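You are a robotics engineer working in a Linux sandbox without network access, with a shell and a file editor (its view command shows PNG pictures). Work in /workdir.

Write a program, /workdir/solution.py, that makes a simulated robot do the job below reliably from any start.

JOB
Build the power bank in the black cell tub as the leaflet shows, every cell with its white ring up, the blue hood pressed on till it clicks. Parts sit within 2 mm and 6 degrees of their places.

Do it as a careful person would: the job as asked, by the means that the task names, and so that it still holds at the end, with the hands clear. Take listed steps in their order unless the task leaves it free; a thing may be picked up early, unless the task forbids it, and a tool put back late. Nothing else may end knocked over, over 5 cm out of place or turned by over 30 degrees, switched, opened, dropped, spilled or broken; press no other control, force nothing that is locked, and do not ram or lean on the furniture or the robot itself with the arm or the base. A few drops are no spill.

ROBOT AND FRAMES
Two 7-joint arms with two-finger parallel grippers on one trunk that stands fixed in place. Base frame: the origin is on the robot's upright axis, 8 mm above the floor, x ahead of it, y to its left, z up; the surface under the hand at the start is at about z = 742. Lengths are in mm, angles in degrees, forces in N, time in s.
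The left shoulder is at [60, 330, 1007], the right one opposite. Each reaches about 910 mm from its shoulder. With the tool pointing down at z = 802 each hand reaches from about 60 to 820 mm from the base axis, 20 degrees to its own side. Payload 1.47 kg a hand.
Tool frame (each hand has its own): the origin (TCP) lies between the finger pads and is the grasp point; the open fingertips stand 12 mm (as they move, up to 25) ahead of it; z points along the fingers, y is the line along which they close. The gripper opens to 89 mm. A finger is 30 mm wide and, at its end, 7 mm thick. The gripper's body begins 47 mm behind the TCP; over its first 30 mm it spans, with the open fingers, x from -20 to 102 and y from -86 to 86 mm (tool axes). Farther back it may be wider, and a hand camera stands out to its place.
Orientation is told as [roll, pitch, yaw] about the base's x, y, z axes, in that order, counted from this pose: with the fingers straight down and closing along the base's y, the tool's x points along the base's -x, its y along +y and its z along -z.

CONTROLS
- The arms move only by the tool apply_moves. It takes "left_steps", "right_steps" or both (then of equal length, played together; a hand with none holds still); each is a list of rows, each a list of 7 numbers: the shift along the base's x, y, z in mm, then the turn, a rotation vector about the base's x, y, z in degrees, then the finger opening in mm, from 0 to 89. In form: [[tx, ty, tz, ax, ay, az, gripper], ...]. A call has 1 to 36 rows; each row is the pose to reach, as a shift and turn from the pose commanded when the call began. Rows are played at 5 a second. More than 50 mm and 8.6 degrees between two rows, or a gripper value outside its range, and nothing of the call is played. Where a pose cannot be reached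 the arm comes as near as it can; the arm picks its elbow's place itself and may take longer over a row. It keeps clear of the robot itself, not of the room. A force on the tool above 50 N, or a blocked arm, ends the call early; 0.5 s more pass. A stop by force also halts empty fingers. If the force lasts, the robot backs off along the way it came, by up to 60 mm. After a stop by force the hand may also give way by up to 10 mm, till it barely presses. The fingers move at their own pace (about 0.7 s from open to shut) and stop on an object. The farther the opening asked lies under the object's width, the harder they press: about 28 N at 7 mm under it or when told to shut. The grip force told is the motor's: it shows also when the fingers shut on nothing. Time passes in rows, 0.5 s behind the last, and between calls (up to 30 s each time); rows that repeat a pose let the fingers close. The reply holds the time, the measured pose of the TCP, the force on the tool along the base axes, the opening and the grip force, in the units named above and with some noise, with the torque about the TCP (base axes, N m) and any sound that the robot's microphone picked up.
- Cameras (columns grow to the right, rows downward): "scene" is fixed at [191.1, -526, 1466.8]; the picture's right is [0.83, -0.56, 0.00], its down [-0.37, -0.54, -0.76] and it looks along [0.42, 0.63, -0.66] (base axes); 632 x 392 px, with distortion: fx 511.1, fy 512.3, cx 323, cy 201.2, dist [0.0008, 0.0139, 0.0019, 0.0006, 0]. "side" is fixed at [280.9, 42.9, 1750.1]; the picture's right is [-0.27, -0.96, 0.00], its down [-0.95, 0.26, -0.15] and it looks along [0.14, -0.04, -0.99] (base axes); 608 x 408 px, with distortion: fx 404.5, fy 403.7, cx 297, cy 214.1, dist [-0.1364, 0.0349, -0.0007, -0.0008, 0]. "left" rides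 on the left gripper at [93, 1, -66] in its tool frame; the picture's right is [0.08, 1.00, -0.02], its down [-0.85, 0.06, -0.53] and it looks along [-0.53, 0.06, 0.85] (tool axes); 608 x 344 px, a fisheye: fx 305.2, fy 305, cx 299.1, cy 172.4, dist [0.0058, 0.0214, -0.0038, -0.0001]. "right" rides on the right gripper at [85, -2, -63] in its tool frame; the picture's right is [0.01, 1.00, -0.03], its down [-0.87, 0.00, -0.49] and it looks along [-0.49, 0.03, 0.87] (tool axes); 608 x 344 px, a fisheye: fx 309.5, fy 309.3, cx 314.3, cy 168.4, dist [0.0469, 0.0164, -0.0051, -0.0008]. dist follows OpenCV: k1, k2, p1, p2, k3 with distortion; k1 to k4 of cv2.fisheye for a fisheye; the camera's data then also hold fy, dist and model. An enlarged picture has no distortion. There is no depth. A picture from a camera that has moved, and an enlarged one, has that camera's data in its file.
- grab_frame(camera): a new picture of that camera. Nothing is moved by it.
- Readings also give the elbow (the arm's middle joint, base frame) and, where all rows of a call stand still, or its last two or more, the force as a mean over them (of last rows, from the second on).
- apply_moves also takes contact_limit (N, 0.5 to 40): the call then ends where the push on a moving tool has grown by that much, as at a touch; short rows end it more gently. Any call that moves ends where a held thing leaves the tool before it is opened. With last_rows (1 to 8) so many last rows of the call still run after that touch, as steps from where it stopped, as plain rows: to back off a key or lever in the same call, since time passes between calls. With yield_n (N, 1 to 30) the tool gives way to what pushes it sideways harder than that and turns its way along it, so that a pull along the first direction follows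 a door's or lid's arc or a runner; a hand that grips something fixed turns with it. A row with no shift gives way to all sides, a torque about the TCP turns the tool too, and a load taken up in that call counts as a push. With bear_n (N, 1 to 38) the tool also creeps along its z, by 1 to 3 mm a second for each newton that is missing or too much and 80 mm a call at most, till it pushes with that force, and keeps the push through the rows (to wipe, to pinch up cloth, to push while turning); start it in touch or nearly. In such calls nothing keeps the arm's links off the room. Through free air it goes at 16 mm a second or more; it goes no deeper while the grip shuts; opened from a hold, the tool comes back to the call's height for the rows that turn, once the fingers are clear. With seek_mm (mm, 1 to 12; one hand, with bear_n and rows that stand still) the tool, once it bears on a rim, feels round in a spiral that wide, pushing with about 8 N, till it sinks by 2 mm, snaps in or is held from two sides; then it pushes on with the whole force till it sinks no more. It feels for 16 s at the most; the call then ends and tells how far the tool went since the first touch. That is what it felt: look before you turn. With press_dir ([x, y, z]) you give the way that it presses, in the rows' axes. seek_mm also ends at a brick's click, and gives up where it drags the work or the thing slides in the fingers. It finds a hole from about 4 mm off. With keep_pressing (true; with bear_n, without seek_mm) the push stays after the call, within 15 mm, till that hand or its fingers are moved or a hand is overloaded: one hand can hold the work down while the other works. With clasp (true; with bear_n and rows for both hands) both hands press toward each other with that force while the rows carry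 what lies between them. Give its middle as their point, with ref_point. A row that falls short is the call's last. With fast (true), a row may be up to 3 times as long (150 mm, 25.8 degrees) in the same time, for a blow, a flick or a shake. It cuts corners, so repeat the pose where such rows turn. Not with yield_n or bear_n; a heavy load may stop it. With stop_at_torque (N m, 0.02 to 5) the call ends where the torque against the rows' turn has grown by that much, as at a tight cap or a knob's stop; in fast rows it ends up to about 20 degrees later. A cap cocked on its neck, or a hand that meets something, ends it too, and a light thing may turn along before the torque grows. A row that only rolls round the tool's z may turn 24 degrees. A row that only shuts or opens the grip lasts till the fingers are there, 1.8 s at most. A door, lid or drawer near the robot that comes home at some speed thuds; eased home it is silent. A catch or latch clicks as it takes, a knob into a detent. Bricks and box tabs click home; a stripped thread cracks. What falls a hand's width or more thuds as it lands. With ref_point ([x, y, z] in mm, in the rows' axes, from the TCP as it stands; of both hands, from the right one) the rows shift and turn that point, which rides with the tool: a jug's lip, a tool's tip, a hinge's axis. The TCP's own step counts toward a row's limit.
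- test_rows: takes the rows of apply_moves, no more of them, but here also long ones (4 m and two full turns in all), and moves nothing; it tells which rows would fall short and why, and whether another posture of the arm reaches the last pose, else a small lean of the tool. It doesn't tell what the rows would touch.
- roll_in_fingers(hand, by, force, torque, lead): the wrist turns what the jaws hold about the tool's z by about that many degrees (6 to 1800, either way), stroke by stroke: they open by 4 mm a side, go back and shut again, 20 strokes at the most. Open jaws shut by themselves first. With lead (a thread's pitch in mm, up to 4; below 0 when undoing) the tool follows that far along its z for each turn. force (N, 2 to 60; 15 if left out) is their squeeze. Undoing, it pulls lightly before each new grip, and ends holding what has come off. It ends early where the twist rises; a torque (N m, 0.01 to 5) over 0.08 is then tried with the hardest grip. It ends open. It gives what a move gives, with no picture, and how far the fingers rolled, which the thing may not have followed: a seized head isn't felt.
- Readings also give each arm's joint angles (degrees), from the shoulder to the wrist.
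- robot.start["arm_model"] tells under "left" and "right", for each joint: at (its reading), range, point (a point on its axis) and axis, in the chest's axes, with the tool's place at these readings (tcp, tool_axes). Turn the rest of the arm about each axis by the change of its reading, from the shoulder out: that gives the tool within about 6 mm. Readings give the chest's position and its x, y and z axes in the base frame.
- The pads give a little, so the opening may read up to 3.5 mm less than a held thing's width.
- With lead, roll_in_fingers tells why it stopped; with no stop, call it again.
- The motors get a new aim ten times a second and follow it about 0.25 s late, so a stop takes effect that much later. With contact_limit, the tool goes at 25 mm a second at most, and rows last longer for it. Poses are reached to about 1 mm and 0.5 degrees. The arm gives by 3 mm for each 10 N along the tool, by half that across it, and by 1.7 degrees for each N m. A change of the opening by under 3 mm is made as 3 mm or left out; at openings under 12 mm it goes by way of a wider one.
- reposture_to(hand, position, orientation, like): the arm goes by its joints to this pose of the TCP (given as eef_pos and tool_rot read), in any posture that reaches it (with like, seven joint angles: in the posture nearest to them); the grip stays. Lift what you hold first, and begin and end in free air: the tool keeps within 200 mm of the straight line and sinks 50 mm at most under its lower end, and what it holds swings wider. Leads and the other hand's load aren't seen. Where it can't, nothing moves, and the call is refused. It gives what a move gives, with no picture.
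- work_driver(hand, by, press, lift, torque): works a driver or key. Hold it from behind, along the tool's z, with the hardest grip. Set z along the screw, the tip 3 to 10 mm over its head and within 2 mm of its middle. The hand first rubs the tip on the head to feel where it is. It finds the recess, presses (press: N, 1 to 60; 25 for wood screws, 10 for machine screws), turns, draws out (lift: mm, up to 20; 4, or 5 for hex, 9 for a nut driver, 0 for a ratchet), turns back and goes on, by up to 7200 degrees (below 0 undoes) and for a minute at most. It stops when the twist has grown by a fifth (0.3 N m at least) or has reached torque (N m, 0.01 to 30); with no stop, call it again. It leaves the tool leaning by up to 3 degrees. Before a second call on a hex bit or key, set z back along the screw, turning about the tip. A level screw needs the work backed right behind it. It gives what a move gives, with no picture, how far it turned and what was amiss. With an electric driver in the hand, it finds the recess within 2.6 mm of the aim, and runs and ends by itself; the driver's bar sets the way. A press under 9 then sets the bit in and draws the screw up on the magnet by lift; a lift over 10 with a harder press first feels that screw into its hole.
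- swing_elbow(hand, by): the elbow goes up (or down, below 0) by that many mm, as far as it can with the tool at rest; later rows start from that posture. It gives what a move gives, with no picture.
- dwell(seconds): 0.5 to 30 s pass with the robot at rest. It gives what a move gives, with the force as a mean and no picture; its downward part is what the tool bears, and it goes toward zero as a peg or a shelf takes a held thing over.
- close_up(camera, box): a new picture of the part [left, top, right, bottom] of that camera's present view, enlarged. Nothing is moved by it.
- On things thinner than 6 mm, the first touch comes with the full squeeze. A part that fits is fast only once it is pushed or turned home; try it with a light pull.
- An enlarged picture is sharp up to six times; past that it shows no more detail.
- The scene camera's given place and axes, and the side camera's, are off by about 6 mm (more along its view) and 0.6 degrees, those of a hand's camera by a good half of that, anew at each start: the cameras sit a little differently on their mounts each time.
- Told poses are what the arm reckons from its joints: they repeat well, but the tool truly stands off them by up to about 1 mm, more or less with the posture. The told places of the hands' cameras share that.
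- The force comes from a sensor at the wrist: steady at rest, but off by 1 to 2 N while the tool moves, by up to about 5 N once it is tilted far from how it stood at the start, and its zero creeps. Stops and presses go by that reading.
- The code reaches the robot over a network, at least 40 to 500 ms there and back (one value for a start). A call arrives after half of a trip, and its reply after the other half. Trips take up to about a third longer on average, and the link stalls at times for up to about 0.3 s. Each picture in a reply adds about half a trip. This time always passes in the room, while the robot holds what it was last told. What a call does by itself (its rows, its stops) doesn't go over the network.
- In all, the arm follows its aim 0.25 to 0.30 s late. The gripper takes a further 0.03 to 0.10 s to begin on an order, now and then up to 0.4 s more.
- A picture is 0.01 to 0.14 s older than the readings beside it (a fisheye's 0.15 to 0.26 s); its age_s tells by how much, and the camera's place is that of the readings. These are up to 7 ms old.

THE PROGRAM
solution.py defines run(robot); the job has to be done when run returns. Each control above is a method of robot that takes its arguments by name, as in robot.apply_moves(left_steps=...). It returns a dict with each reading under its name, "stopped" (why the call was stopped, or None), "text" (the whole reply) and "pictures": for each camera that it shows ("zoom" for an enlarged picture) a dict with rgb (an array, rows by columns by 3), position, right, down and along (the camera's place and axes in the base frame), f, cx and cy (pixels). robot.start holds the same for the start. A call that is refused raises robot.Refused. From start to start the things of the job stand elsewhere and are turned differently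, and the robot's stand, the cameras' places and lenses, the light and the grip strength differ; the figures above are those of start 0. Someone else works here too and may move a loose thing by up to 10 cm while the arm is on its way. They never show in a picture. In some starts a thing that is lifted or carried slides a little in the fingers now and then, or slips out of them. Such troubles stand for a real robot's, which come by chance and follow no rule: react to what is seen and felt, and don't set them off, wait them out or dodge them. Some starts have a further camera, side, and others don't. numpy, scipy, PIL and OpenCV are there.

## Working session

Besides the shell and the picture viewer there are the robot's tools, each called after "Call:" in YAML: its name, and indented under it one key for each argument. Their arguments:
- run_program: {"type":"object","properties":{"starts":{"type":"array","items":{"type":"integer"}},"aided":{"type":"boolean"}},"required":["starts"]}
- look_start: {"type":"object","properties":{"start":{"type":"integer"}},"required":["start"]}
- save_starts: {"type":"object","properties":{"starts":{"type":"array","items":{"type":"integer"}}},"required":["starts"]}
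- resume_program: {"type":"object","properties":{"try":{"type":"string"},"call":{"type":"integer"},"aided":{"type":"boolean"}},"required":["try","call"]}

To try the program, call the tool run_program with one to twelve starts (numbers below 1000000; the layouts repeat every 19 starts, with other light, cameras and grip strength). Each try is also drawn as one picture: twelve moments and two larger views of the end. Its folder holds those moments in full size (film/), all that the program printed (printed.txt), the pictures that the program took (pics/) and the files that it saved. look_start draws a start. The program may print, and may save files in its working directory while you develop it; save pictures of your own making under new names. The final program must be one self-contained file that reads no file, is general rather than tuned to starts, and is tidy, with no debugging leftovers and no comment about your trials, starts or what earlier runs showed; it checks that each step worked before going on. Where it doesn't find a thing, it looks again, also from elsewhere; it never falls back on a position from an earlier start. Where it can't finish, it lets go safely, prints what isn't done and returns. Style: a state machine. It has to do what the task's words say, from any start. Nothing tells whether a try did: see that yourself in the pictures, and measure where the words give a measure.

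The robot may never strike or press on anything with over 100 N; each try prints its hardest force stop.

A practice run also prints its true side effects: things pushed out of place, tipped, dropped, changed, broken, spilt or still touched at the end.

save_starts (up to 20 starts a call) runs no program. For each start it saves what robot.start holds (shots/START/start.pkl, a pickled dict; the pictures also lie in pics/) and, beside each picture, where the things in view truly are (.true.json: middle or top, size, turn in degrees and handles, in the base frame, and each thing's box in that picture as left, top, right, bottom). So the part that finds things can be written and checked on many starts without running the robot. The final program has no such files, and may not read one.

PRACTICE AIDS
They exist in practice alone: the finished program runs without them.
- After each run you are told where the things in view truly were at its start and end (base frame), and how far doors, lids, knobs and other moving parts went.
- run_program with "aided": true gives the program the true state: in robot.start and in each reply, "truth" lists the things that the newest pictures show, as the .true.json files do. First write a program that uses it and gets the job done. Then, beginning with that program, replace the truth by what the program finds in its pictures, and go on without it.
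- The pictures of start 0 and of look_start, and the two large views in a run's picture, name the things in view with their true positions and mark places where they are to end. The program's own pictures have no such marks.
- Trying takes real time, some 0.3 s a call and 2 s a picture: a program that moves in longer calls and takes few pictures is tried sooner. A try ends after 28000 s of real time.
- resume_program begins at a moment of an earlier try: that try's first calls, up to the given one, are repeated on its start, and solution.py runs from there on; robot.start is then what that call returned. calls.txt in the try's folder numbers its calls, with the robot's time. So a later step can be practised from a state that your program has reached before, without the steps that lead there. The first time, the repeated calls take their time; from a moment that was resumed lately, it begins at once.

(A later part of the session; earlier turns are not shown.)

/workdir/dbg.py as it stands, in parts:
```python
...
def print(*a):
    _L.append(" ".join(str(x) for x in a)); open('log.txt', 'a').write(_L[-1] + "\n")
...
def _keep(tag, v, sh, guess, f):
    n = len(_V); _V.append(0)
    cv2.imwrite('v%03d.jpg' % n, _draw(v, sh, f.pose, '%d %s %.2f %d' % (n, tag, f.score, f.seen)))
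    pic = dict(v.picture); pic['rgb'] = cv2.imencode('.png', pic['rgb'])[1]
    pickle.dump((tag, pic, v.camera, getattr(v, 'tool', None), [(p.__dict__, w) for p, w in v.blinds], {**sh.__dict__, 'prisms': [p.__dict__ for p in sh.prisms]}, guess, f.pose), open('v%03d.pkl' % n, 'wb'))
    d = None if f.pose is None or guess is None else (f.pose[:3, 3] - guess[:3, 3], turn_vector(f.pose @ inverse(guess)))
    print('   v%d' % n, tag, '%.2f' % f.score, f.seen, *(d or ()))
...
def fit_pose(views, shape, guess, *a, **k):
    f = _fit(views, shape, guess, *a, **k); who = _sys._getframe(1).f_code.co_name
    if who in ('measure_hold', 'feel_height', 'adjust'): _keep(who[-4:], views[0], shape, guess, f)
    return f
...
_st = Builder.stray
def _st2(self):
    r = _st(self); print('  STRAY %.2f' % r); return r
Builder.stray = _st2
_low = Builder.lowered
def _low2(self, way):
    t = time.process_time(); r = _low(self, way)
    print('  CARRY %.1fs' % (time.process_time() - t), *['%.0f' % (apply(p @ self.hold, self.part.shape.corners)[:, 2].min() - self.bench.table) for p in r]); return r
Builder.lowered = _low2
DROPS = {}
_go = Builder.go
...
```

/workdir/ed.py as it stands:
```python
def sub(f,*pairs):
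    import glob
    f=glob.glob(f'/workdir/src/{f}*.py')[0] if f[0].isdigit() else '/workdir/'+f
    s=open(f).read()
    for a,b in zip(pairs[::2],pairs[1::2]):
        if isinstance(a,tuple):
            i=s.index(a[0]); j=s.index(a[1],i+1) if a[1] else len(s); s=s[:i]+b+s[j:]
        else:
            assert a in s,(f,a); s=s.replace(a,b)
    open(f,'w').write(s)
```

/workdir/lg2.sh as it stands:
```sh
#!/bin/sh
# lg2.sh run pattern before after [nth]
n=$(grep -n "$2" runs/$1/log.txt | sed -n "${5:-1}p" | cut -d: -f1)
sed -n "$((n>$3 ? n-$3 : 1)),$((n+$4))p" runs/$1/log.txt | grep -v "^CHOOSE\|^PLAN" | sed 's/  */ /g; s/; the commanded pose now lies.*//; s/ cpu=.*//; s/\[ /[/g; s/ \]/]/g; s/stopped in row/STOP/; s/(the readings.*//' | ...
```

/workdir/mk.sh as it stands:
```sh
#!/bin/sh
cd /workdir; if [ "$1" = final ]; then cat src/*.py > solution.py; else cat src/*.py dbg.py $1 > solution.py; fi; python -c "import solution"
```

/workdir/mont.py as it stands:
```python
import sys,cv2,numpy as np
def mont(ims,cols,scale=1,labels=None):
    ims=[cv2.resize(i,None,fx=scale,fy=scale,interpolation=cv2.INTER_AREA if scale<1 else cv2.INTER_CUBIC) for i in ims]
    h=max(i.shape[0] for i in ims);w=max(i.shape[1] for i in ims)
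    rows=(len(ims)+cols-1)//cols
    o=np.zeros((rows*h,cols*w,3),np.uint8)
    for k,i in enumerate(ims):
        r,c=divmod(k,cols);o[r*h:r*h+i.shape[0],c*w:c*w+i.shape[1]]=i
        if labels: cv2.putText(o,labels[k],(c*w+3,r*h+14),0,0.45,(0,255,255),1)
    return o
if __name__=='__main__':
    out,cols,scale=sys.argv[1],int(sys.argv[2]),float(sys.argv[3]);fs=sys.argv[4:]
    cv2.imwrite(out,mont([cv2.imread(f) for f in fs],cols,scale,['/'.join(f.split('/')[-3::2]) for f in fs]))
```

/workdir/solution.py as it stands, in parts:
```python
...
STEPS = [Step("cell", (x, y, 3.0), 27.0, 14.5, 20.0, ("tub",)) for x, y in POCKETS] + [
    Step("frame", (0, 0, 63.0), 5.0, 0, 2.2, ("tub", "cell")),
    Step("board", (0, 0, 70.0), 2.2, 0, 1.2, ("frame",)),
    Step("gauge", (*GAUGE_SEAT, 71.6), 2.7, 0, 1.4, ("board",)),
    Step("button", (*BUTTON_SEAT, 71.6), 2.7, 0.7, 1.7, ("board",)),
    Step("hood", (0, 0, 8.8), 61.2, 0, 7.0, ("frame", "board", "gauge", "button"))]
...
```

Call:
run_program:
  starts: [130,131,132,133,134,135,136,137,138,139,140,141]
  aided: false

```text
start 130: the program ran to its end; ended at 749 s after 470 calls; force stops 0; side effects: none; picture: runs/043_start130/film.png
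truly, at the start (base frame, mm): black cell tub middle [546.0, -180.0, 772.0], turned 66.0 degrees; green round cell middle [352.0, 1.0, 794.0], turned 82.0 degrees; green round cell middle [367.0, -43.0, 794.0], turned -144.0 degrees; green round cell middle [396.0, 15.0, 794.0], turned 157.0 degrees; green round cell middle [411.0, -29.0, 794.0], turned -66.0 degrees; green round cell middle [416.0, 39.0, 794.0], turned 116.0 degrees; green round cell middle [455.0, -14.0, 794.0], turned 61.0 degrees; white contact frame middle [326.0, -285.0, 768.0], turned 86.0 degrees; power board middle [385.0, -289.0, 777.0], turned -94.0 degrees; charge gauge middle [439.0, -268.0, 775.0], turned -94.0 degrees; orange push button middle [435.0, -320.0, 777.0], turned -120.0 degrees; blue hood middle [570.0, -67.0, 781.0], turned -118.0 degrees; grey cell rack middle [404.0, -7.0, 767.0], turned -71.0 degrees; grey board rest middle [380.0, -289.0, 764.0], turned -94.0 degrees; leaflet middle [753.0, -201.0, 886.0], turned -98.0 degrees
truly, at the end (base frame, mm): black cell tub middle [547.0, -180.0, 771.0], turned 66.0 degrees; green round cell middle [564.0, -165.0, 791.0], turned -4.0 degrees; green round cell middle [546.0, -158.0, 791.0], turned 98.0 degrees; green round cell middle [548.0, -202.0, 791.0], turned 85.0 degrees; green round cell middle [538.0, -175.0, 791.0], turned -147.0 degrees; green round cell middle [556.0, -183.0, 791.0], turned 58.0 degrees; green round cell middle [530.0, -194.0, 791.0], turned 10.0 degrees; white contact frame middle [547.0, -179.0, 822.0], turned 66.0 degrees; power board middle [547.0, -179.0, 831.0], turned 66.0 degrees; charge gauge middle [550.0, -192.0, 830.0], turned -114.0 degrees; orange push button middle [559.0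, -168.0, 833.0], turned 33.0 degrees; blue hood middle [547.0, -180.0, 801.0], turned 66.0 degrees; grey board rest middle [380.0, -289.0, 764.0], turned -94.0 degrees
The power bank is built.

start 131: the program ran to its end; ended at 898 s after 578 calls; force stops 0; side effects: none; picture: runs/043_start131/film.png
truly, at the start (base frame, mm): black cell tub middle [577.0, -113.0, 765.0], turned 23.0 degrees; green round cell middle [489.0, 100.0, 787.0], turned -52.0 degrees; green round cell middle [487.0, 54.0, 787.0], turned 102.0 degrees; green round cell middle [536.0, 98.0, 787.0], turned -140.0 degrees; green round cell middle [534.0, 52.0, 787.0], turned -180.0 degrees; green round cell middle [582.0, 96.0, 787.0], turned -146.0 degrees; green round cell middle [580.0, 50.0, 787.0], turned 68.0 degrees; white contact frame middle [365.0, -149.0, 761.0], turned -79.0 degrees; power board middle [432.0, -137.0, 769.0], turned -80.0 degrees; charge gauge middle [479.0, -103.0, 767.0], turned -80.0 degrees; orange push button middle [488.0, -156.0, 770.0], turned 68.0 degrees; blue hood middle [659.0, 10.0, 774.0], turned -24.0 degrees; grey board rest middle [427.0, -138.0, 757.0], turned -80.0 degrees; grey cell rack middle [535.0, 75.0, 760.0], turned -92.0 degrees
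truly, at the end (base frame, mm): black cell tub middle [578.0, -115.0, 765.0], turned 23.0 degrees; green round cell middle [600.0, -116.0, 784.0], turned -178.0 degrees; green round cell middle [592.0, -98.0, 784.0], turned -56.0 degrees; green round cell middle [582.0, -124.0, 784.0], turned 148.0 degrees; green round cell middle [574.0, -106.0, 784.0], turned 113.0 degrees; green round cell middle [564.0, -132.0, 784.0], turned 168.0 degrees; green round cell middle [556.0, -114.0, 784.0], turned 1.0 degrees; white contact frame middle [578.0, -115.0, 815.0], turned -157.0 degrees; power board middle [578.0, -115.0, 824.0], turned 23.0 degrees; charge gauge middle [572.0, -127.0, 823.0], turned -157.0 degrees; orange push button middle [595.0, -116.0, 826.0], turned 124.0 degrees; blue hood middle [578.0, -115.0, 794.0], turned 23.0 degrees
Setback: the cell slipped out of the fingers
Setback: the board slipped out of the fingers
The power bank is built.

start 132: the program ran to its end; ended at 898 s after 556 calls; force stops 0; side effects: none; picture: runs/043_start132/film.png
truly, at the start (base frame, mm): black cell tub middle [651.0, 132.0, 756.0], turned -61.0 degrees; green round cell middle [375.0, 93.0, 778.0], turned -105.0 degrees; green round cell middle [406.0, 60.0, 778.0], turned -55.0 degrees; green round cell middle [408.0, 123.0, 778.0], turned -106.0 degrees; green round cell middle [438.0, 91.0, 778.0], turned -62.0 degrees; green round cell middle [436.0, 130.0, 778.0], turned -134.0 degrees; green round cell middle [470.0, 121.0, 778.0], turned 179.0 degrees; white contact frame middle [401.0, -197.0, 753.0], turned -99.0 degrees; power board middle [455.0, -183.0, 761.0], turned 80.0 degrees; charge gauge middle [511.0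, -140.0, 759.0], turned -81.0 degrees; orange push button middle [518.0, -187.0, 762.0], turned -105.0 degrees; blue hood middle [666.0, 13.0, 765.0], turned -115.0 degrees; grey board rest middle [455.0, -172.0, 749.0], turned -81.0 degrees; grey cell rack middle [423.0, 107.0, 751.0], turned -47.0 degrees; leaflet middle [835.0, -11.0, 870.0], turned -86.0 degrees
truly, at the end (base frame, mm): black cell tub middle [653.0, 132.0, 756.0], turned -62.0 degrees; green round cell middle [652.0, 152.0, 775.0], turned -53.0 degrees; green round cell middle [661.0, 136.0, 775.0], turned 40.0 degrees; green round cell middle [670.0, 120.0, 775.0], turned -109.0 degrees; green round cell middle [636.0, 144.0, 775.0], turned -25.0 degrees; green round cell middle [644.0, 127.0, 775.0], turned -103.0 degrees; green round cell middle [653.0, 111.0, 775.0], turned -155.0 degrees; white contact frame middle [653.0, 131.0, 805.0], turned -62.0 degrees; power board middle [653.0, 131.0, 813.0], turned 118.0 degrees; charge gauge middle [664.0, 127.0, 812.0], turned -62.0 degrees; orange push button middle [652.0, 147.0, 814.0], turned 160.0 degrees; blue hood middle [653.0, 132.0, 784.0], turned 118.0 degrees
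The power bank is built.

start 133: the program ran to its end; ended at 836 s after 497 calls; force stops 0; side effects: none; picture: runs/043_start133/film.png
truly, at the start (base frame, mm): black cell tub middle [608.0, 87.0, 757.0], turned 49.0 degrees; green round cell middle [342.0, 144.0, 781.0], turned -13.0 degrees; green round cell middle [341.0, 95.0, 781.0], turned -177.0 degrees; green round cell middle [391.0, 143.0, 781.0], turned 111.0 degrees; green round cell middle [390.0, 94.0, 781.0], turned 145.0 degrees; green round cell middle [439.0, 142.0, 781.0], turned -88.0 degrees; green round cell middle [439.0, 93.0, 781.0], turned 118.0 degrees; white contact frame middle [344.0, -8.0, 753.0], turned 93.0 degrees; power board middle [416.0, -35.0, 761.0], turned -97.0 degrees; charge gauge middle [471.0, -18.0, 759.0], turned -97.0 degrees; orange push button middle [465.0, -67.0, 762.0], turned 152.0 degrees; blue hood middle [572.0, -183.0, 767.0], turned 43.0 degrees; grey board rest middle [410.0, -34.0, 749.0], turned -97.0 degrees; grey cell rack middle [390.0, 119.0, 752.0], turned -91.0 degrees; leaflet middle [800.0, -49.0, 885.0], turned -97.0 degrees
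truly, at the end (base frame, mm): black cell tub middle [607.0, 86.0, 757.0], turned 49.0 degrees; green round cell middle [629.0, 96.0, 778.0], turned -30.0 degrees; green round cell middle [615.0, 79.0, 778.0], turned -122.0 degrees; green round cell middle [602.0, 64.0, 778.0], turned 67.0 degrees; green round cell middle [613.0, 109.0, 778.0], turned 105.0 degrees; green round cell middle [600.0, 93.0, 778.0], turned -127.0 degrees; green round cell middle [586.0, 77.0, 778.0], turned 83.0 degrees; white contact frame middle [607.0, 86.0, 811.0], turned 49.0 degrees; power board middle [607.0, 86.0, 820.0], turned 49.0 degrees; charge gauge middle [607.0, 72.0, 819.0], turned -131.0 degrees; orange push button middle [623.0, 93.0, 822.0], turned 138.0 degrees; blue hood middle [607.0, 86.0, 788.0], turned 49.0 degrees
The power bank is built.

start 134: the program ran to its end; ended at 759 s after 478 calls; force stops 0; side effects: none; picture: runs/043_start134/film.png
truly, at the start (base frame, mm): black cell tub middle [416.0, -33.0, 758.0], turned 63.0 degrees; green round cell middle [380.0, 147.0, 781.0], turned 29.0 degrees; green round cell middle [383.0, 99.0, 781.0], turned 118.0 degrees; green round cell middle [427.0, 150.0, 781.0], turned -97.0 degrees; green round cell middle [430.0, 103.0, 781.0], turned 174.0 degrees; green round cell middle [474.0, 153.0, 781.0], turned 91.0 degrees; green round cell middle [477.0, 106.0, 781.0], turned -61.0 degrees; white contact frame middle [462.0, -110.0, 753.0], turned 70.0 degrees; power board middle [510.0, -149.0, 762.0], turned -115.0 degrees; charge gauge middle [565.0, -147.0, 760.0], turned -115.0 degrees; orange push button middle [542.0, -195.0, 762.0], turned -115.0 degrees; blue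 hood middle [662.0, 3.0, 767.0], turned -149.0 degrees; grey board rest middle [505.0, -147.0, 749.0], turned -115.0 degrees; grey cell rack middle [428.0, 126.0, 753.0], turned -86.0 degrees
truly, at the end (base frame, mm): black cell tub middle [415.0, -34.0, 758.0], turned 63.0 degrees; green round cell middle [425.0, -39.0, 778.0], turned 28.0 degrees; green round cell middle [406.0, -30.0, 778.0], turned -172.0 degrees; green round cell middle [415.0, -57.0, 778.0], turned -128.0 degrees; green round cell middle [397.0, -48.0, 778.0], turned 140.0 degrees; green round cell middle [433.0, -21.0, 778.0], turned 97.0 degrees; green round cell middle [416.0, -12.0, 778.0], turned 11.0 degrees; white contact frame middle [415.0, -35.0, 810.0], turned 63.0 degrees; power board middle [415.0, -35.0, 818.0], turned 63.0 degrees; charge gauge middle [418.0, -48.0, 818.0], turned -117.0 degrees; orange push button middle [429.0, -24.0, 820.0], turned 9.0 degrees; blue hood middle [415.0, -34.0, 788.0], turned 63.0 degrees
Setback: the hood lies another way round
The power bank is built.

start 135: the program ran to its end; ended at 736 s after 458 calls; force stops 0; side effects: none; picture: runs/043_start135/film.png
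truly, at the start (base frame, mm): black cell tub middle [254.0, 133.0, 771.0], turned 54.0 degrees; green round cell middle [393.0, 144.0, 794.0], turned 27.0 degrees; green round cell middle [414.0, 103.0, 794.0], turned -86.0 degrees; green round cell middle [434.0, 165.0, 794.0], turned -124.0 degrees; green round cell middle [455.0, 124.0, 794.0], turned 16.0 degrees; green round cell middle [476.0, 186.0, 794.0], turned 144.0 degrees; green round cell middle [497.0, 145.0, 794.0], turned 19.0 degrees; white contact frame middle [302.0, -85.0, 768.0], turned 98.0 degrees; power board middle [368.0, -108.0, 776.0], turned -91.0 degrees; charge gauge middle [423.0, -85.0, 774.0], turned -91.0 degrees; orange push button middle [422.0, -136.0, 777.0], turned -70.0 degrees; blue hood middle [524.0, -54.0, 780.0], turned 103.0 degrees; grey board rest middle [362.0, -108.0, 764.0], turned -91.0 degrees; leaflet middle [770.0, -15.0, 884.0], turned -94.0 degrees; grey cell rack middle [445.0, 145.0, 767.0], turned -63.0 degrees
truly, at the end (base frame, mm): black cell tub middle [254.0, 132.0, 771.0], turned 54.0 degrees; green round cell middle [235.0, 122.0, 791.0], turned -68.0 degrees; green round cell middle [246.0, 137.0, 791.0], turned -159.0 degrees; green round cell middle [258.0, 154.0, 791.0], turned 133.0 degrees; green round cell middle [250.0, 111.0, 791.0], turned -47.0 degrees; green round cell middle [262.0, 126.0, 791.0], turned 21.0 degrees; green round cell middle [274.0, 142.0, 791.0], turned -70.0 degrees; white contact frame middle [254.0, 132.0, 822.0], turned -126.0 degrees; power board middle [254.0, 132.0, 830.0], turned 54.0 degrees; charge gauge middle [255.0, 120.0, 830.0], turned 54.0 degrees; orange push button middle [268.0, 141.0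, 832.0], turned 47.0 degrees; blue hood middle [254.0, 132.0, 800.0], turned 54.0 degrees
The power bank is built.

start 136: the program ran to its end; ended at 774 s after 498 calls; force stops 0; side effects: none; picture: runs/043_start136/film.png
truly, at the start (base frame, mm): black cell tub middle [575.0, -55.0, 757.0], turned 81.0 degrees; green round cell middle [358.0, 124.0, 779.0], turned 77.0 degrees; green round cell middle [358.0, 78.0, 779.0], turned -110.0 degrees; green round cell middle [403.0, 124.0, 779.0], turned -80.0 degrees; green round cell middle [404.0, 78.0, 779.0], turned 122.0 degrees; green round cell middle [429.0, 139.0, 779.0], turned 102.0 degrees; green round cell middle [449.0, 79.0, 779.0], turned 176.0 degrees; white contact frame middle [368.0, -152.0, 753.0], turned 60.0 degrees; power board middle [413.0, -194.0, 761.0], turned 151.0 degrees; charge gauge middle [469.0, -213.0, 759.0], turned -133.0 degrees; orange push button middle [434.0, -251.0, 761.0], turned -45.0 degrees; blue hood middle [625.0, 87.0, 766.0], turned 10.0 degrees; grey cell rack middle [403.0, 101.0, 752.0], turned -90.0 degrees; grey board rest middle [409.0, -190.0, 749.0], turned -133.0 degrees; leaflet middle [762.0, -135.0, 872.0], turned -98.0 degrees
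truly, at the end (base frame, mm): black cell tub middle [579.0, -53.0, 757.0], turned 80.0 degrees; green round cell middle [592.0, -36.0, 777.0], turned -2.0 degrees; green round cell middle [589.0, -55.0, 777.0], turned 159.0 degrees; green round cell middle [586.0, -74.0, 777.0], turned -89.0 degrees; green round cell middle [569.0, -52.0, 777.0], turned 23.0 degrees; green round cell middle [573.0, -32.0, 777.0], turned 67.0 degrees; green round cell middle [566.0, -70.0, 777.0], turned 158.0 degrees; white contact frame middle [580.0, -53.0, 807.0], turned 80.0 degrees; power board middle [579.0, -53.0, 815.0], turned 79.0 degrees; charge gauge middle [585.0, -64.0, 815.0], turned -101.0 degrees; orange push button middle [589.0, -40.0, 817.0], turned -58.0 degrees; blue hood middle [579.0, -53.0, 786.0], turned 80.0 degrees; grey parts rest middle [523.0, -704.0, 749.0], turned -65.0 degrees
The power bank is built.

start 137: the program ran to its end; ended at 965 s after 598 calls; force stops 0; side effects: none; picture: runs/043_start137/film.png
truly, at the start (base frame, mm): black cell tub middle [467.0, 130.0, 774.0], turned 158.0 degrees; green round cell middle [625.0, 99.0, 798.0], turned 140.0 degrees; green round cell middle [613.0, 51.0, 798.0], turned -107.0 degrees; green round cell middle [672.0, 87.0, 798.0], turned -163.0 degrees; green round cell middle [660.0, 39.0, 798.0], turned 33.0 degrees; green round cell middle [720.0, 75.0, 798.0], turned -162.0 degrees; green round cell middle [708.0, 27.0, 798.0], turned -32.0 degrees; white contact frame middle [403.0, -127.0, 769.0], turned 92.0 degrees; power board middle [459.0, -148.0, 777.0], turned 85.0 degrees; charge gauge middle [507.0, -118.0, 775.0], turned -91.0 degrees; orange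 push button middle [506.0, -166.0, 777.0], turned 65.0 degrees; blue hood middle [654.0, -63.0, 784.0], turned 110.0 degrees; grey board rest middle [452.0, -140.0, 765.0], turned -91.0 degrees; grey cell rack middle [666.0, 63.0, 769.0], turned -104.0 degrees
truly, at the end (base frame, mm): black cell tub middle [469.0, 131.0, 774.0], turned 157.0 degrees; green round cell middle [484.0, 113.0, 795.0], turned -145.0 degrees; green round cell middle [464.0, 121.0, 795.0], turned -31.0 degrees; green round cell middle [446.0, 129.0, 795.0], turned -103.0 degrees; green round cell middle [492.0, 132.0, 795.0], turned 102.0 degrees; green round cell middle [472.0, 140.0, 795.0], turned 54.0 degrees; green round cell middle [453.0, 148.0, 795.0], turned 97.0 degrees; white contact frame middle [469.0, 131.0, 828.0], turned -23.0 degrees; power board middle [468.0, 130.0, 837.0], turned 157.0 degrees; charge gauge middle [481.0, 134.0, 837.0], turned 157.0 degrees; orange push button middle [456.0, 143.0, 839.0], turned 12.0 degrees; blue hood middle [469.0, 131.0, 805.0], turned 157.0 degrees
Setback: the hood isn't where it was
The power bank is built.

start 138: the program ran to its end; ended at 963 s after 566 calls; force stops 0; side effects: none; picture: runs/043_start138/film.png
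truly, at the start (base frame, mm): black cell tub middle [564.0, -116.0, 759.0], turned 177.0 degrees; green round cell middle [341.0, 152.0, 783.0], turned 160.0 degrees; green round cell middle [316.0, 110.0, 783.0], turned 158.0 degrees; green round cell middle [383.0, 128.0, 783.0], turned 67.0 degrees; green round cell middle [359.0, 85.0, 783.0], turned -126.0 degrees; green round cell middle [426.0, 104.0, 783.0], turned -162.0 degrees; green round cell middle [401.0, 61.0, 783.0], turned 138.0 degrees; white contact frame middle [315.0, -35.0, 754.0], turned 96.0 degrees; power board middle [382.0, -58.0, 762.0], turned -96.0 degrees; charge gauge middle [439.0, -38.0, 761.0], turned -96.0 degrees; orange push button middle [433.0, -91.0, 763.0], turned 62.0 degrees; blue hood middle [593.0, 59.0, 768.0], turned -8.0 degrees; grey cell rack middle [371.0, 107.0, 754.0], turned -120.0 degrees; grey board rest middle [376.0, -57.0, 750.0], turned -96.0 degrees
truly, at the end (base frame, mm): black cell tub middle [564.0, -117.0, 759.0], turned 178.0 degrees; green round cell middle [543.0, -106.0, 780.0], turned -171.0 degrees; green round cell middle [564.0, -106.0, 780.0], turned -169.0 degrees; green round cell middle [585.0, -107.0, 780.0], turned -170.0 degrees; green round cell middle [543.0, -126.0, 780.0], turned -108.0 degrees; green round cell middle [563.0, -127.0, 780.0], turned -36.0 degrees; green round cell middle [584.0, -128.0, 780.0], turned 167.0 degrees; white contact frame middle [564.0, -117.0, 812.0], turned 178.0 degrees; power board middle [564.0, -116.0, 821.0], turned 178.0 degrees; charge gauge middle [575.0, -109.0, 821.0], turned -2.0 degrees; orange push button middle [548.0, -109.0, 823.0], turned -58.0 degrees; blue hood middle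 [564.0, -117.0, 790.0], turned 178.0 degrees
Setback: the board doesn't sit in its place
Setback: the board doesn't sit in its place
Setback: the board doesn't sit in its place
The power bank is built.

start 139: the program ran to its end; ended at 934 s after 533 calls; force stops 0; side effects: none; picture: runs/043_start139/film.png
truly, at the start (base frame, mm): black cell tub middle [386.0, -47.0, 756.0], turned 22.0 degrees; green round cell middle [489.0, 51.0, 778.0], turned 169.0 degrees; green round cell middle [471.0, 9.0, 779.0], turned -57.0 degrees; green round cell middle [531.0, 33.0, 778.0], turned -90.0 degrees; green round cell middle [513.0, -9.0, 778.0], turned 143.0 degrees; green round cell middle [573.0, 15.0, 778.0], turned -49.0 degrees; green round cell middle [555.0, -27.0, 778.0], turned -17.0 degrees; white contact frame middle [496.0, -159.0, 752.0], turned 106.0 degrees; power board middle [552.0, -153.0, 760.0], turned 101.0 degrees; charge gauge middle [599.0, -125.0, 759.0], turned -84.0 degrees; orange push button middle [603.0, -173.0, 761.0], turned -102.0 degrees; blue hood middle [625.0, 117.0, 765.0], turned 126.0 degrees; grey cell rack middle [522.0, 12.0, 751.0], turned -113.0 degrees; grey board rest middle [547.0, -154.0, 748.0], turned -84.0 degrees
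truly, at the end (base frame, mm): black cell tub middle [387.0, -49.0, 756.0], turned 21.0 degrees; green round cell middle [402.0, -33.0, 776.0], turned 127.0 degrees; green round cell middle [366.0, -47.0, 776.0], turned -102.0 degrees; green round cell middle [373.0, -66.0, 776.0], turned -123.0 degrees; green round cell middle [384.0, -40.0, 776.0], turned 99.0 degrees; green round cell middle [409.0, -51.0, 776.0], turned -80.0 degrees; green round cell middle [391.0, -58.0, 776.0], turned 16.0 degrees; white contact frame middle [387.0, -49.0, 806.0], turned 22.0 degrees; power board middle [387.0, -49.0, 814.0], turned 21.0 degrees; charge gauge middle [381.0, -60.0, 814.0], turned 21.0 degrees; orange push button middle [404.0, -49.0, 816.0], turned -17.0 degrees; blue hood middle [387.0, -49.0, 785.0], turned 21.0 degrees
The power bank is built.

start 140: the program ran to its end; ended at 727 s after 486 calls; force stops 0; side effects: none; picture: runs/043_start140/film.png
truly, at the start (base frame, mm): black cell tub middle [369.0, 118.0, 769.0], turned 128.0 degrees; green round cell middle [495.0, 140.0, 791.0], turned 87.0 degrees; green round cell middle [472.0, 101.0, 791.0], turned -77.0 degrees; green round cell middle [534.0, 117.0, 791.0], turned 45.0 degrees; green round cell middle [511.0, 78.0, 791.0], turned -150.0 degrees; green round cell middle [572.0, 94.0, 791.0], turned 173.0 degrees; green round cell middle [549.0, 55.0, 791.0], turned 168.0 degrees; white contact frame middle [407.0, -93.0, 764.0], turned -76.0 degrees; power board middle [471.0, -101.0, 772.0], turned -97.0 degrees; charge gauge middle [528.0, -84.0, 770.0], turned -97.0 degrees; orange push button middle [523.0, -132.0, 773.0], turned -130.0 degrees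; blue hood middle [485.0, -226.0, 777.0], turned -64.0 degrees; grey board rest middle [464.0, -100.0, 761.0], turned -97.0 degrees; grey cell rack middle [522.0, 98.0, 764.0], turned -121.0 degrees
truly, at the end (base frame, mm): black cell tub middle [372.0, 121.0, 769.0], turned 128.0 degrees; green round cell middle [365.0, 115.0, 788.0], turned 159.0 degrees; green round cell middle [376.0, 100.0, 788.0], turned -109.0 degrees; green round cell middle [391.0, 111.0, 788.0], turned 118.0 degrees; green round cell middle [353.0, 130.0, 788.0], turned -142.0 degrees; green round cell middle [368.0, 141.0, 788.0], turned -174.0 degrees; green round cell middle [380.0, 126.0, 788.0], turned 134.0 degrees; white contact frame middle [372.0, 121.0, 818.0], turned -52.0 degrees; power board middle [372.0, 120.0, 826.0], turned 128.0 degrees; charge gauge middle [384.0, 118.0, 826.0], turned -51.0 degrees; orange push button middle [368.0, 136.0, 828.0], turned -122.0 degrees; blue hood middle [372.0, 121.0, 797.0], turned 128.0 degrees
The power bank is built.

start 141: the program ran to its end; ended at 739 s after 508 calls; force stops 0; side effects: none; picture: runs/043_start141/film.png
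truly, at the start (base frame, mm): black cell tub middle [387.0, 32.0, 762.0], turned -152.0 degrees; green round cell middle [319.0, 196.0, 784.0], turned 127.0 degrees; green round cell middle [327.0, 150.0, 784.0], turned 153.0 degrees; green round cell middle [365.0, 203.0, 784.0], turned 124.0 degrees; green round cell middle [372.0, 158.0, 784.0], turned -38.0 degrees; green round cell middle [410.0, 211.0, 784.0], turned 123.0 degrees; green round cell middle [417.0, 166.0, 784.0], turned -163.0 degrees; white contact frame middle [387.0, -133.0, 758.0], turned 140.0 degrees; power board middle [438.0, -96.0, 766.0], turned 167.0 degrees; charge gauge middle [448.0, -53.0, 765.0], turned -44.0 degrees; orange push button middle [485.0, -88.0, 767.0], turned 141.0 degrees; blue hood middle [504.0, 56.0, 771.0], turned -73.0 degrees; grey cell rack middle [368.0, 181.0, 757.0], turned -80.0 degrees; grey board rest middle [426.0, -111.0, 754.0], turned -44.0 degrees; leaflet middle [762.0, 53.0, 874.0], turned -96.0 degrees
truly, at the end (base frame, mm): black cell tub middle [388.0, 31.0, 762.0], turned -152.0 degrees; green round cell middle [392.0, 22.0, 781.0], turned 94.0 degrees; green round cell middle [383.0, 40.0, 781.0], turned 175.0 degrees; green round cell middle [375.0, 14.0, 781.0], turned 61.0 degrees; green round cell middle [366.0, 31.0, 781.0], turned -95.0 degrees; green round cell middle [410.0, 32.0, 781.0], turned 83.0 degrees; green round cell middle [401.0, 49.0, 781.0], turned -164.0 degrees; white contact frame middle [388.0, 31.0, 812.0], turned -152.0 degrees; power board middle [388.0, 31.0, 820.0], turned 28.0 degrees; charge gauge middle [383.0, 19.0, 820.0], turned 28.0 degrees; orange push button middle [405.0, 32.0, 822.0],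 turned 106.0 degrees; blue hood middle [388.0, 31.0, 791.0], turned 28.0 degrees; grey parts rest middle [567.0, -528.0, 754.0], turned -91.0 degrees
The power bank is built.
```

View /workdir/runs/043_start138/film.png

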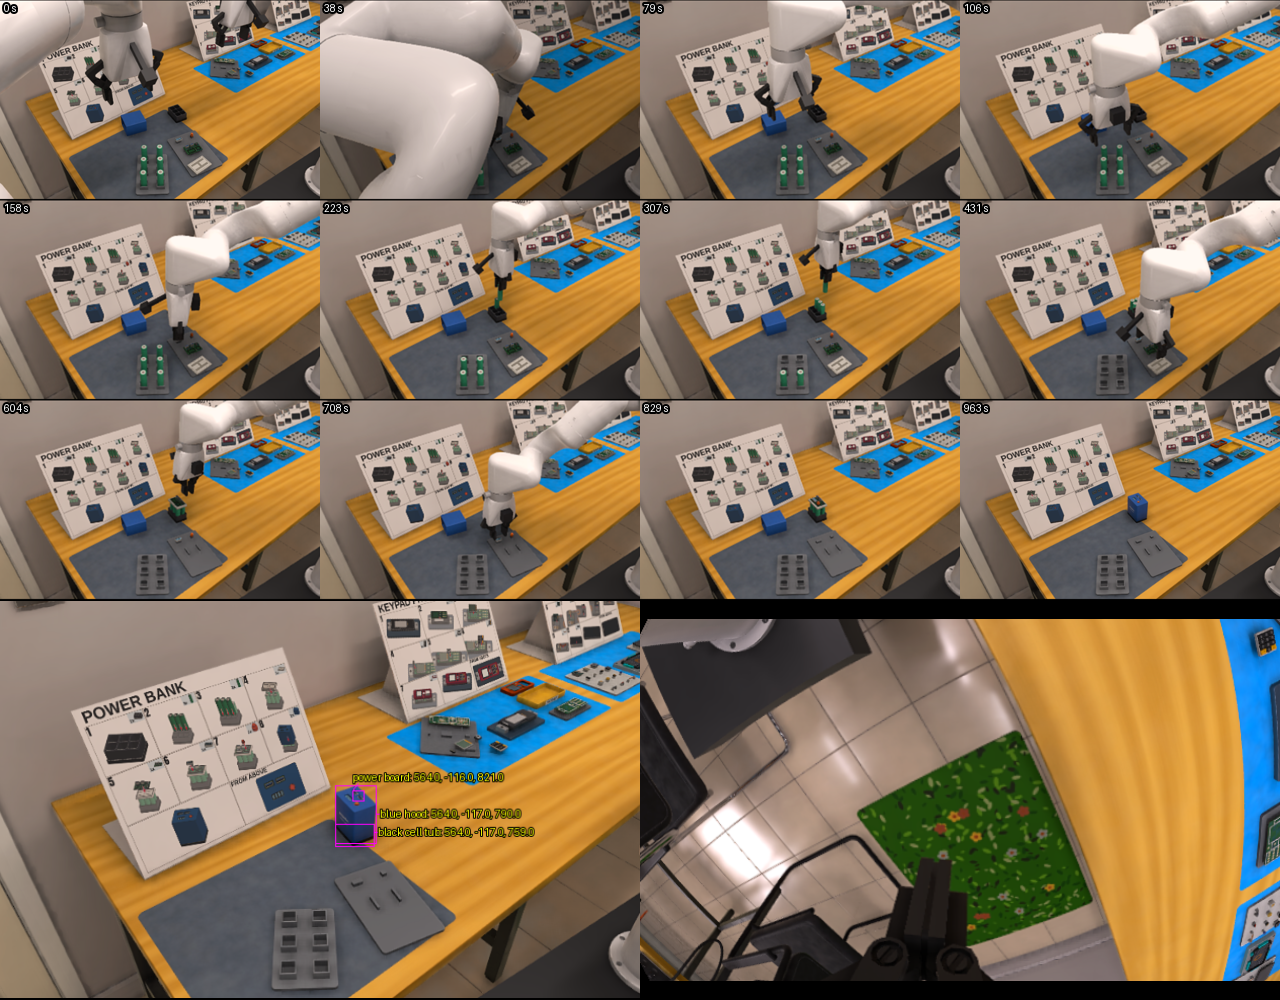

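```bash
cd /workdir && python - <<'EOF'
import glob, json, cv2, numpy as np
from mont import mont
fs = sorted(glob.glob('runs/043_start138/pics/*_zoom.png'), key=lambda f: int(f.split('/')[-1].split('_')[0]))
print(len(fs))
sel = fs[-68:-20]
cv2.imwrite('m118.png', mont([cv2.imread(f) for f in sel], 8, 0.33, [f.split('/')[-1][:-9] for f in sel]))
EOF
```

```text
161
```

View /workdir/m118.png

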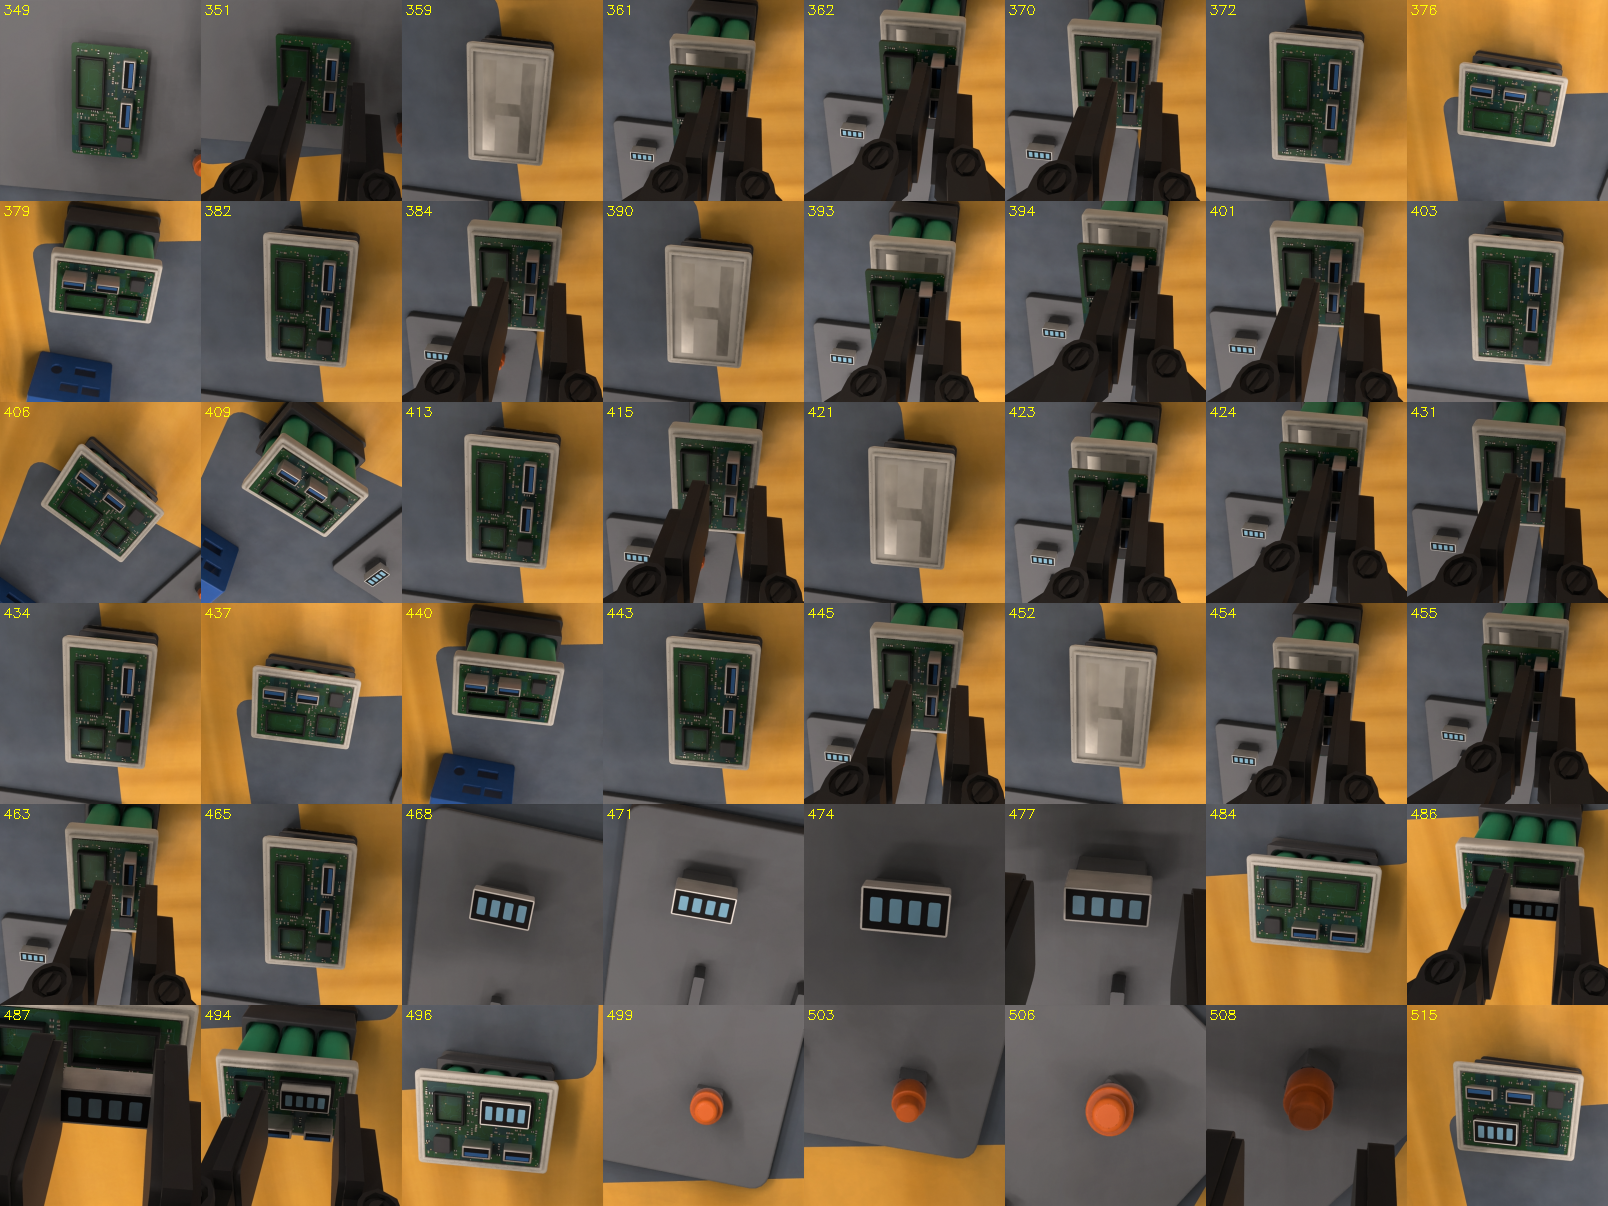

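```bash
cd /workdir && cp solution.py old/solution_043.py && python - <<'EOF'
from ed import sub
sub('dbg.py', '''    r = _st(self); print('  STRAY %.2f' % r); return r
''', '''    r = _st(self); print('  STRAY %.2f' % r)
    vs = []
    for v in self.views:
        pic = dict(v.picture); pic['rgb'] = cv2.imencode('.png', pic['rgb'])[1]
        vs.append((pic, v.camera, [(p.__dict__, w) for p, w in v.blinds]))
    pickle.dump((vs, self.part.pose, self.bank.pose, self.bank.scale, [STEPS.index(s) for s in self.done], STEPS.index(self.step), r, list(_T)), open('stray%03d.pkl' % len(_V), 'wb'))
    return r
''', "if who in ('measure_hold', 'feel_height', 'adjust'):", "if who == 'stray': _keep('stray', views[1], shape, guess, f)\n    if who in ('measure_hold', 'feel_height', 'adjust', 'stray'):")
EOF
./mk.sh
```

```text
(no output)
```

Call:
run_program:
  starts: [138,98]
  aided: true

```text
start 138: the program ran to its end; ended at 842 s after 494 calls; force stops 0; side effects: none; picture: runs/044_start138/film.png
truly, at the start (base frame, mm): black cell tub middle [564.0, -116.0, 759.0], turned 177.0 degrees; green round cell middle [341.0, 152.0, 783.0], turned 160.0 degrees; green round cell middle [316.0, 110.0, 783.0], turned 158.0 degrees; green round cell middle [383.0, 128.0, 783.0], turned 67.0 degrees; green round cell middle [359.0, 85.0, 783.0], turned -126.0 degrees; green round cell middle [426.0, 104.0, 783.0], turned -162.0 degrees; green round cell middle [401.0, 61.0, 783.0], turned 138.0 degrees; white contact frame middle [315.0, -35.0, 754.0], turned 96.0 degrees; power board middle [382.0, -58.0, 762.0], turned -96.0 degrees; charge gauge middle [439.0, -38.0, 761.0], turned -96.0 degrees; orange push button middle [433.0,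 -91.0, 763.0], turned 62.0 degrees; blue hood middle [593.0, 59.0, 768.0], turned -8.0 degrees; grey cell rack middle [371.0, 107.0, 754.0], turned -120.0 degrees; grey board rest middle [376.0, -57.0, 750.0], turned -96.0 degrees
truly, at the end (base frame, mm): black cell tub middle [565.0, -116.0, 759.0], turned 178.0 degrees; green round cell middle [544.0, -105.0, 780.0], turned -171.0 degrees; green round cell middle [565.0, -106.0, 780.0], turned -169.0 degrees; green round cell middle [586.0, -107.0, 780.0], turned -169.0 degrees; green round cell middle [544.0, -126.0, 780.0], turned -105.0 degrees; green round cell middle [565.0, -127.0, 780.0], turned -39.0 degrees; green round cell middle [585.0, -128.0, 780.0], turned 167.0 degrees; white contact frame middle [565.0, -117.0, 812.0], turned 178.0 degrees; power board middle [565.0, -117.0, 821.0], turned 178.0 degrees; charge gauge middle [576.0, -109.0, 821.0], turned -3.0 degrees; orange push button middle [550.0, -109.0, 823.0], turned -59.0 degrees; blue hood middle [565.0, -116.0, 790.0], turned 178.0 degrees
Setback: the board doesn't sit in its place
The power bank is built.

start 98: the program ran to its end; ended at 996 s after 568 calls; force stops 0; side effects: none; picture: runs/044_start98/film.png
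truly, at the start (base frame, mm): black cell tub middle [575.0, -55.0, 757.0], turned 81.0 degrees; green round cell middle [358.0, 124.0, 779.0], turned 77.0 degrees; green round cell middle [358.0, 78.0, 779.0], turned -110.0 degrees; green round cell middle [403.0, 124.0, 779.0], turned -80.0 degrees; green round cell middle [404.0, 78.0, 779.0], turned 122.0 degrees; green round cell middle [429.0, 139.0, 779.0], turned 102.0 degrees; green round cell middle [449.0, 79.0, 779.0], turned 176.0 degrees; white contact frame middle [368.0, -152.0, 753.0], turned 60.0 degrees; power board middle [413.0, -194.0, 761.0], turned 151.0 degrees; charge gauge middle [469.0, -213.0, 759.0], turned -133.0 degrees; orange push button middle [434.0, -251.0, 761.0], turned -45.0 degrees; blue hood middle [625.0, 87.0, 766.0], turned 10.0 degrees; grey board rest middle [409.0, -190.0, 749.0], turned -133.0 degrees; grey cell rack middle [403.0, 101.0, 752.0], turned -90.0 degrees
truly, at the end (base frame, mm): black cell tub middle [574.0, -55.0, 757.0], turned 81.0 degrees; green round cell middle [586.0, -38.0, 777.0], turned -1.0 degrees; green round cell middle [584.0, -57.0, 777.0], turned 153.0 degrees; green round cell middle [580.0, -76.0, 777.0], turned -87.0 degrees; green round cell middle [565.0, -54.0, 777.0], turned 25.0 degrees; green round cell middle [567.0, -35.0, 777.0], turned 71.0 degrees; green round cell middle [562.0, -73.0, 777.0], turned 160.0 degrees; white contact frame middle [574.0, -55.0, 807.0], turned 81.0 degrees; power board middle [574.0, -55.0, 815.0], turned 81.0 degrees; charge gauge middle [580.0, -66.0, 815.0], turned -99.0 degrees; orange push button middle [582.0, -42.0, 817.0], turned -55.0 degrees; blue hood middle [574.0, -55.0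, 786.0], turned 81.0 degrees; grey parts rest middle [523.0, -704.0, 749.0], turned -65.0 degrees
Setback: the hood isn't where it was
Setback: the hood lies another way round
Setback: the hood lies another way round
The power bank is built.
```

```bash
cd /workdir && W=170 ./lg2.sh 044_start138 "doesn't sit" 12 0; grep -A7 'CHECK board' runs/044_start138/log.txt | tail -8 | cut -c1-150; grep -A6 'CHECK frame' runs/044_start98/log.txt | cut -c1-150; ls runs/044_*/stray*; n=$(grep -B3 "doesn't sit" runs/044_start138/log.txt | grep -o 'v[0-9]* stray' | head -1 | tr -dc 0-9); P=runs/044_start138; python mont.py m118.png 3 0.9 $P/v0$((n-2)).jpg $P/v0$((n-1)).jpg $P/v0$n.jpg
```

```text
 mv [0.17 -0.16 4.72] [0.08 -0.07 -0.04] F [-0.6 -0.2 -0.2] w 5.9 4 
 mv [-0.76 -0.43 0.62] [-0.02 0.03 0.06] F [-1.3 -0.5 3.2] w 5.9 4 
 mv [-0.57 -0.12 0.62] [-0.02 0.03 0.06] F [-0.8 0. 2.4] w 5.9 
 mv [-0.27 -0.11 -0.48] [-0.02 0.03 0.06] F [-0.5 -0.3 -0.1] w 12.0 
 mv [0.17 0.01 16.01] [-0.02 0.13 0.06] F [-0.6 -0.3 -0.4] w 12.0 
CHECK board right t=529
 v73 loc 0.87 115 [-1.63 0.58 -3.09] [-0.03 -0. -0.12]
 v74 loc 0.73 394 [1.45 0.08 3.18] [-0.03 0.01 0.09]
 joint 0.84 [563.47 -116.13 812.91] axis [0. 0. 1.] yaw 177.67
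 v75 stray 0.93 481 [-0.34 -0.02 -1.21] [-0.02 0.01 0.01]
 v76 tray 0.93 481 [-0.34 -0.02 -1.21] [-0.02 0.01 0.01]
 STRAY 1.69
Setback: the board doesn't sit in its place
CHECK board right t=582 cpu=50 [10. 23. 13.]
   v84 loc 0.92 192 [ 0.01 -0.4   0.5 ] [-0.01 -0.01  0.33]
   v85 loc 0.66 363 [ 0.05 -0.11 -0.2 ] [ 0.   -0.01 -0.22]
   joint 0.80 [ 562.82 -116.68  814.96] axis [-0.  0.  1.] yaw 178.02
   v86 stray 0.89 306 [-0.26  0.22 -0.79] [ 0.03  0.05 -0.  ]
   v87 tray 0.89 306 [-0.26  0.22 -0.79] [ 0.03  0.05 -0.  ]
  STRAY 0.35
RESULT board [-0.71 -0.34 -0.35] [0.  0.  0.2]
CHECK frame left t=480 cpu=30 [-119.  -46.  146.]
   v61 loc 0.81 244 [-0.05  0.14  0.  ] [ 0.01 -0.01 -0.14]
   v62 loc 0.99 309 [-0.12 -0.04 -0.23] [ 0.01 -0.01  0.06]
   joint 0.89 [575.35 -54.3  803.26] axis [-0. -0.  1.] yaw 81.60
   v63 stray 0.50 215 [-0.53  0.04  1.44] [ 0.01  0.01 -0.38]
   v64 tray 0.50 215 [-0.53  0.04  1.44] [ 0.01  0.01 -0.38]
  STRAY 0.00
runs/044_start138/stray066.pkl
runs/044_start138/stray077.pkl
runs/044_start138/stray088.pkl
runs/044_start138/stray099.pkl
runs/044_start138/stray110.pkl
runs/044_start98/stray065.pkl
runs/044_start98/stray076.pkl
runs/044_start98/stray087.pkl
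runs/044_start98/stray098.pkl
```

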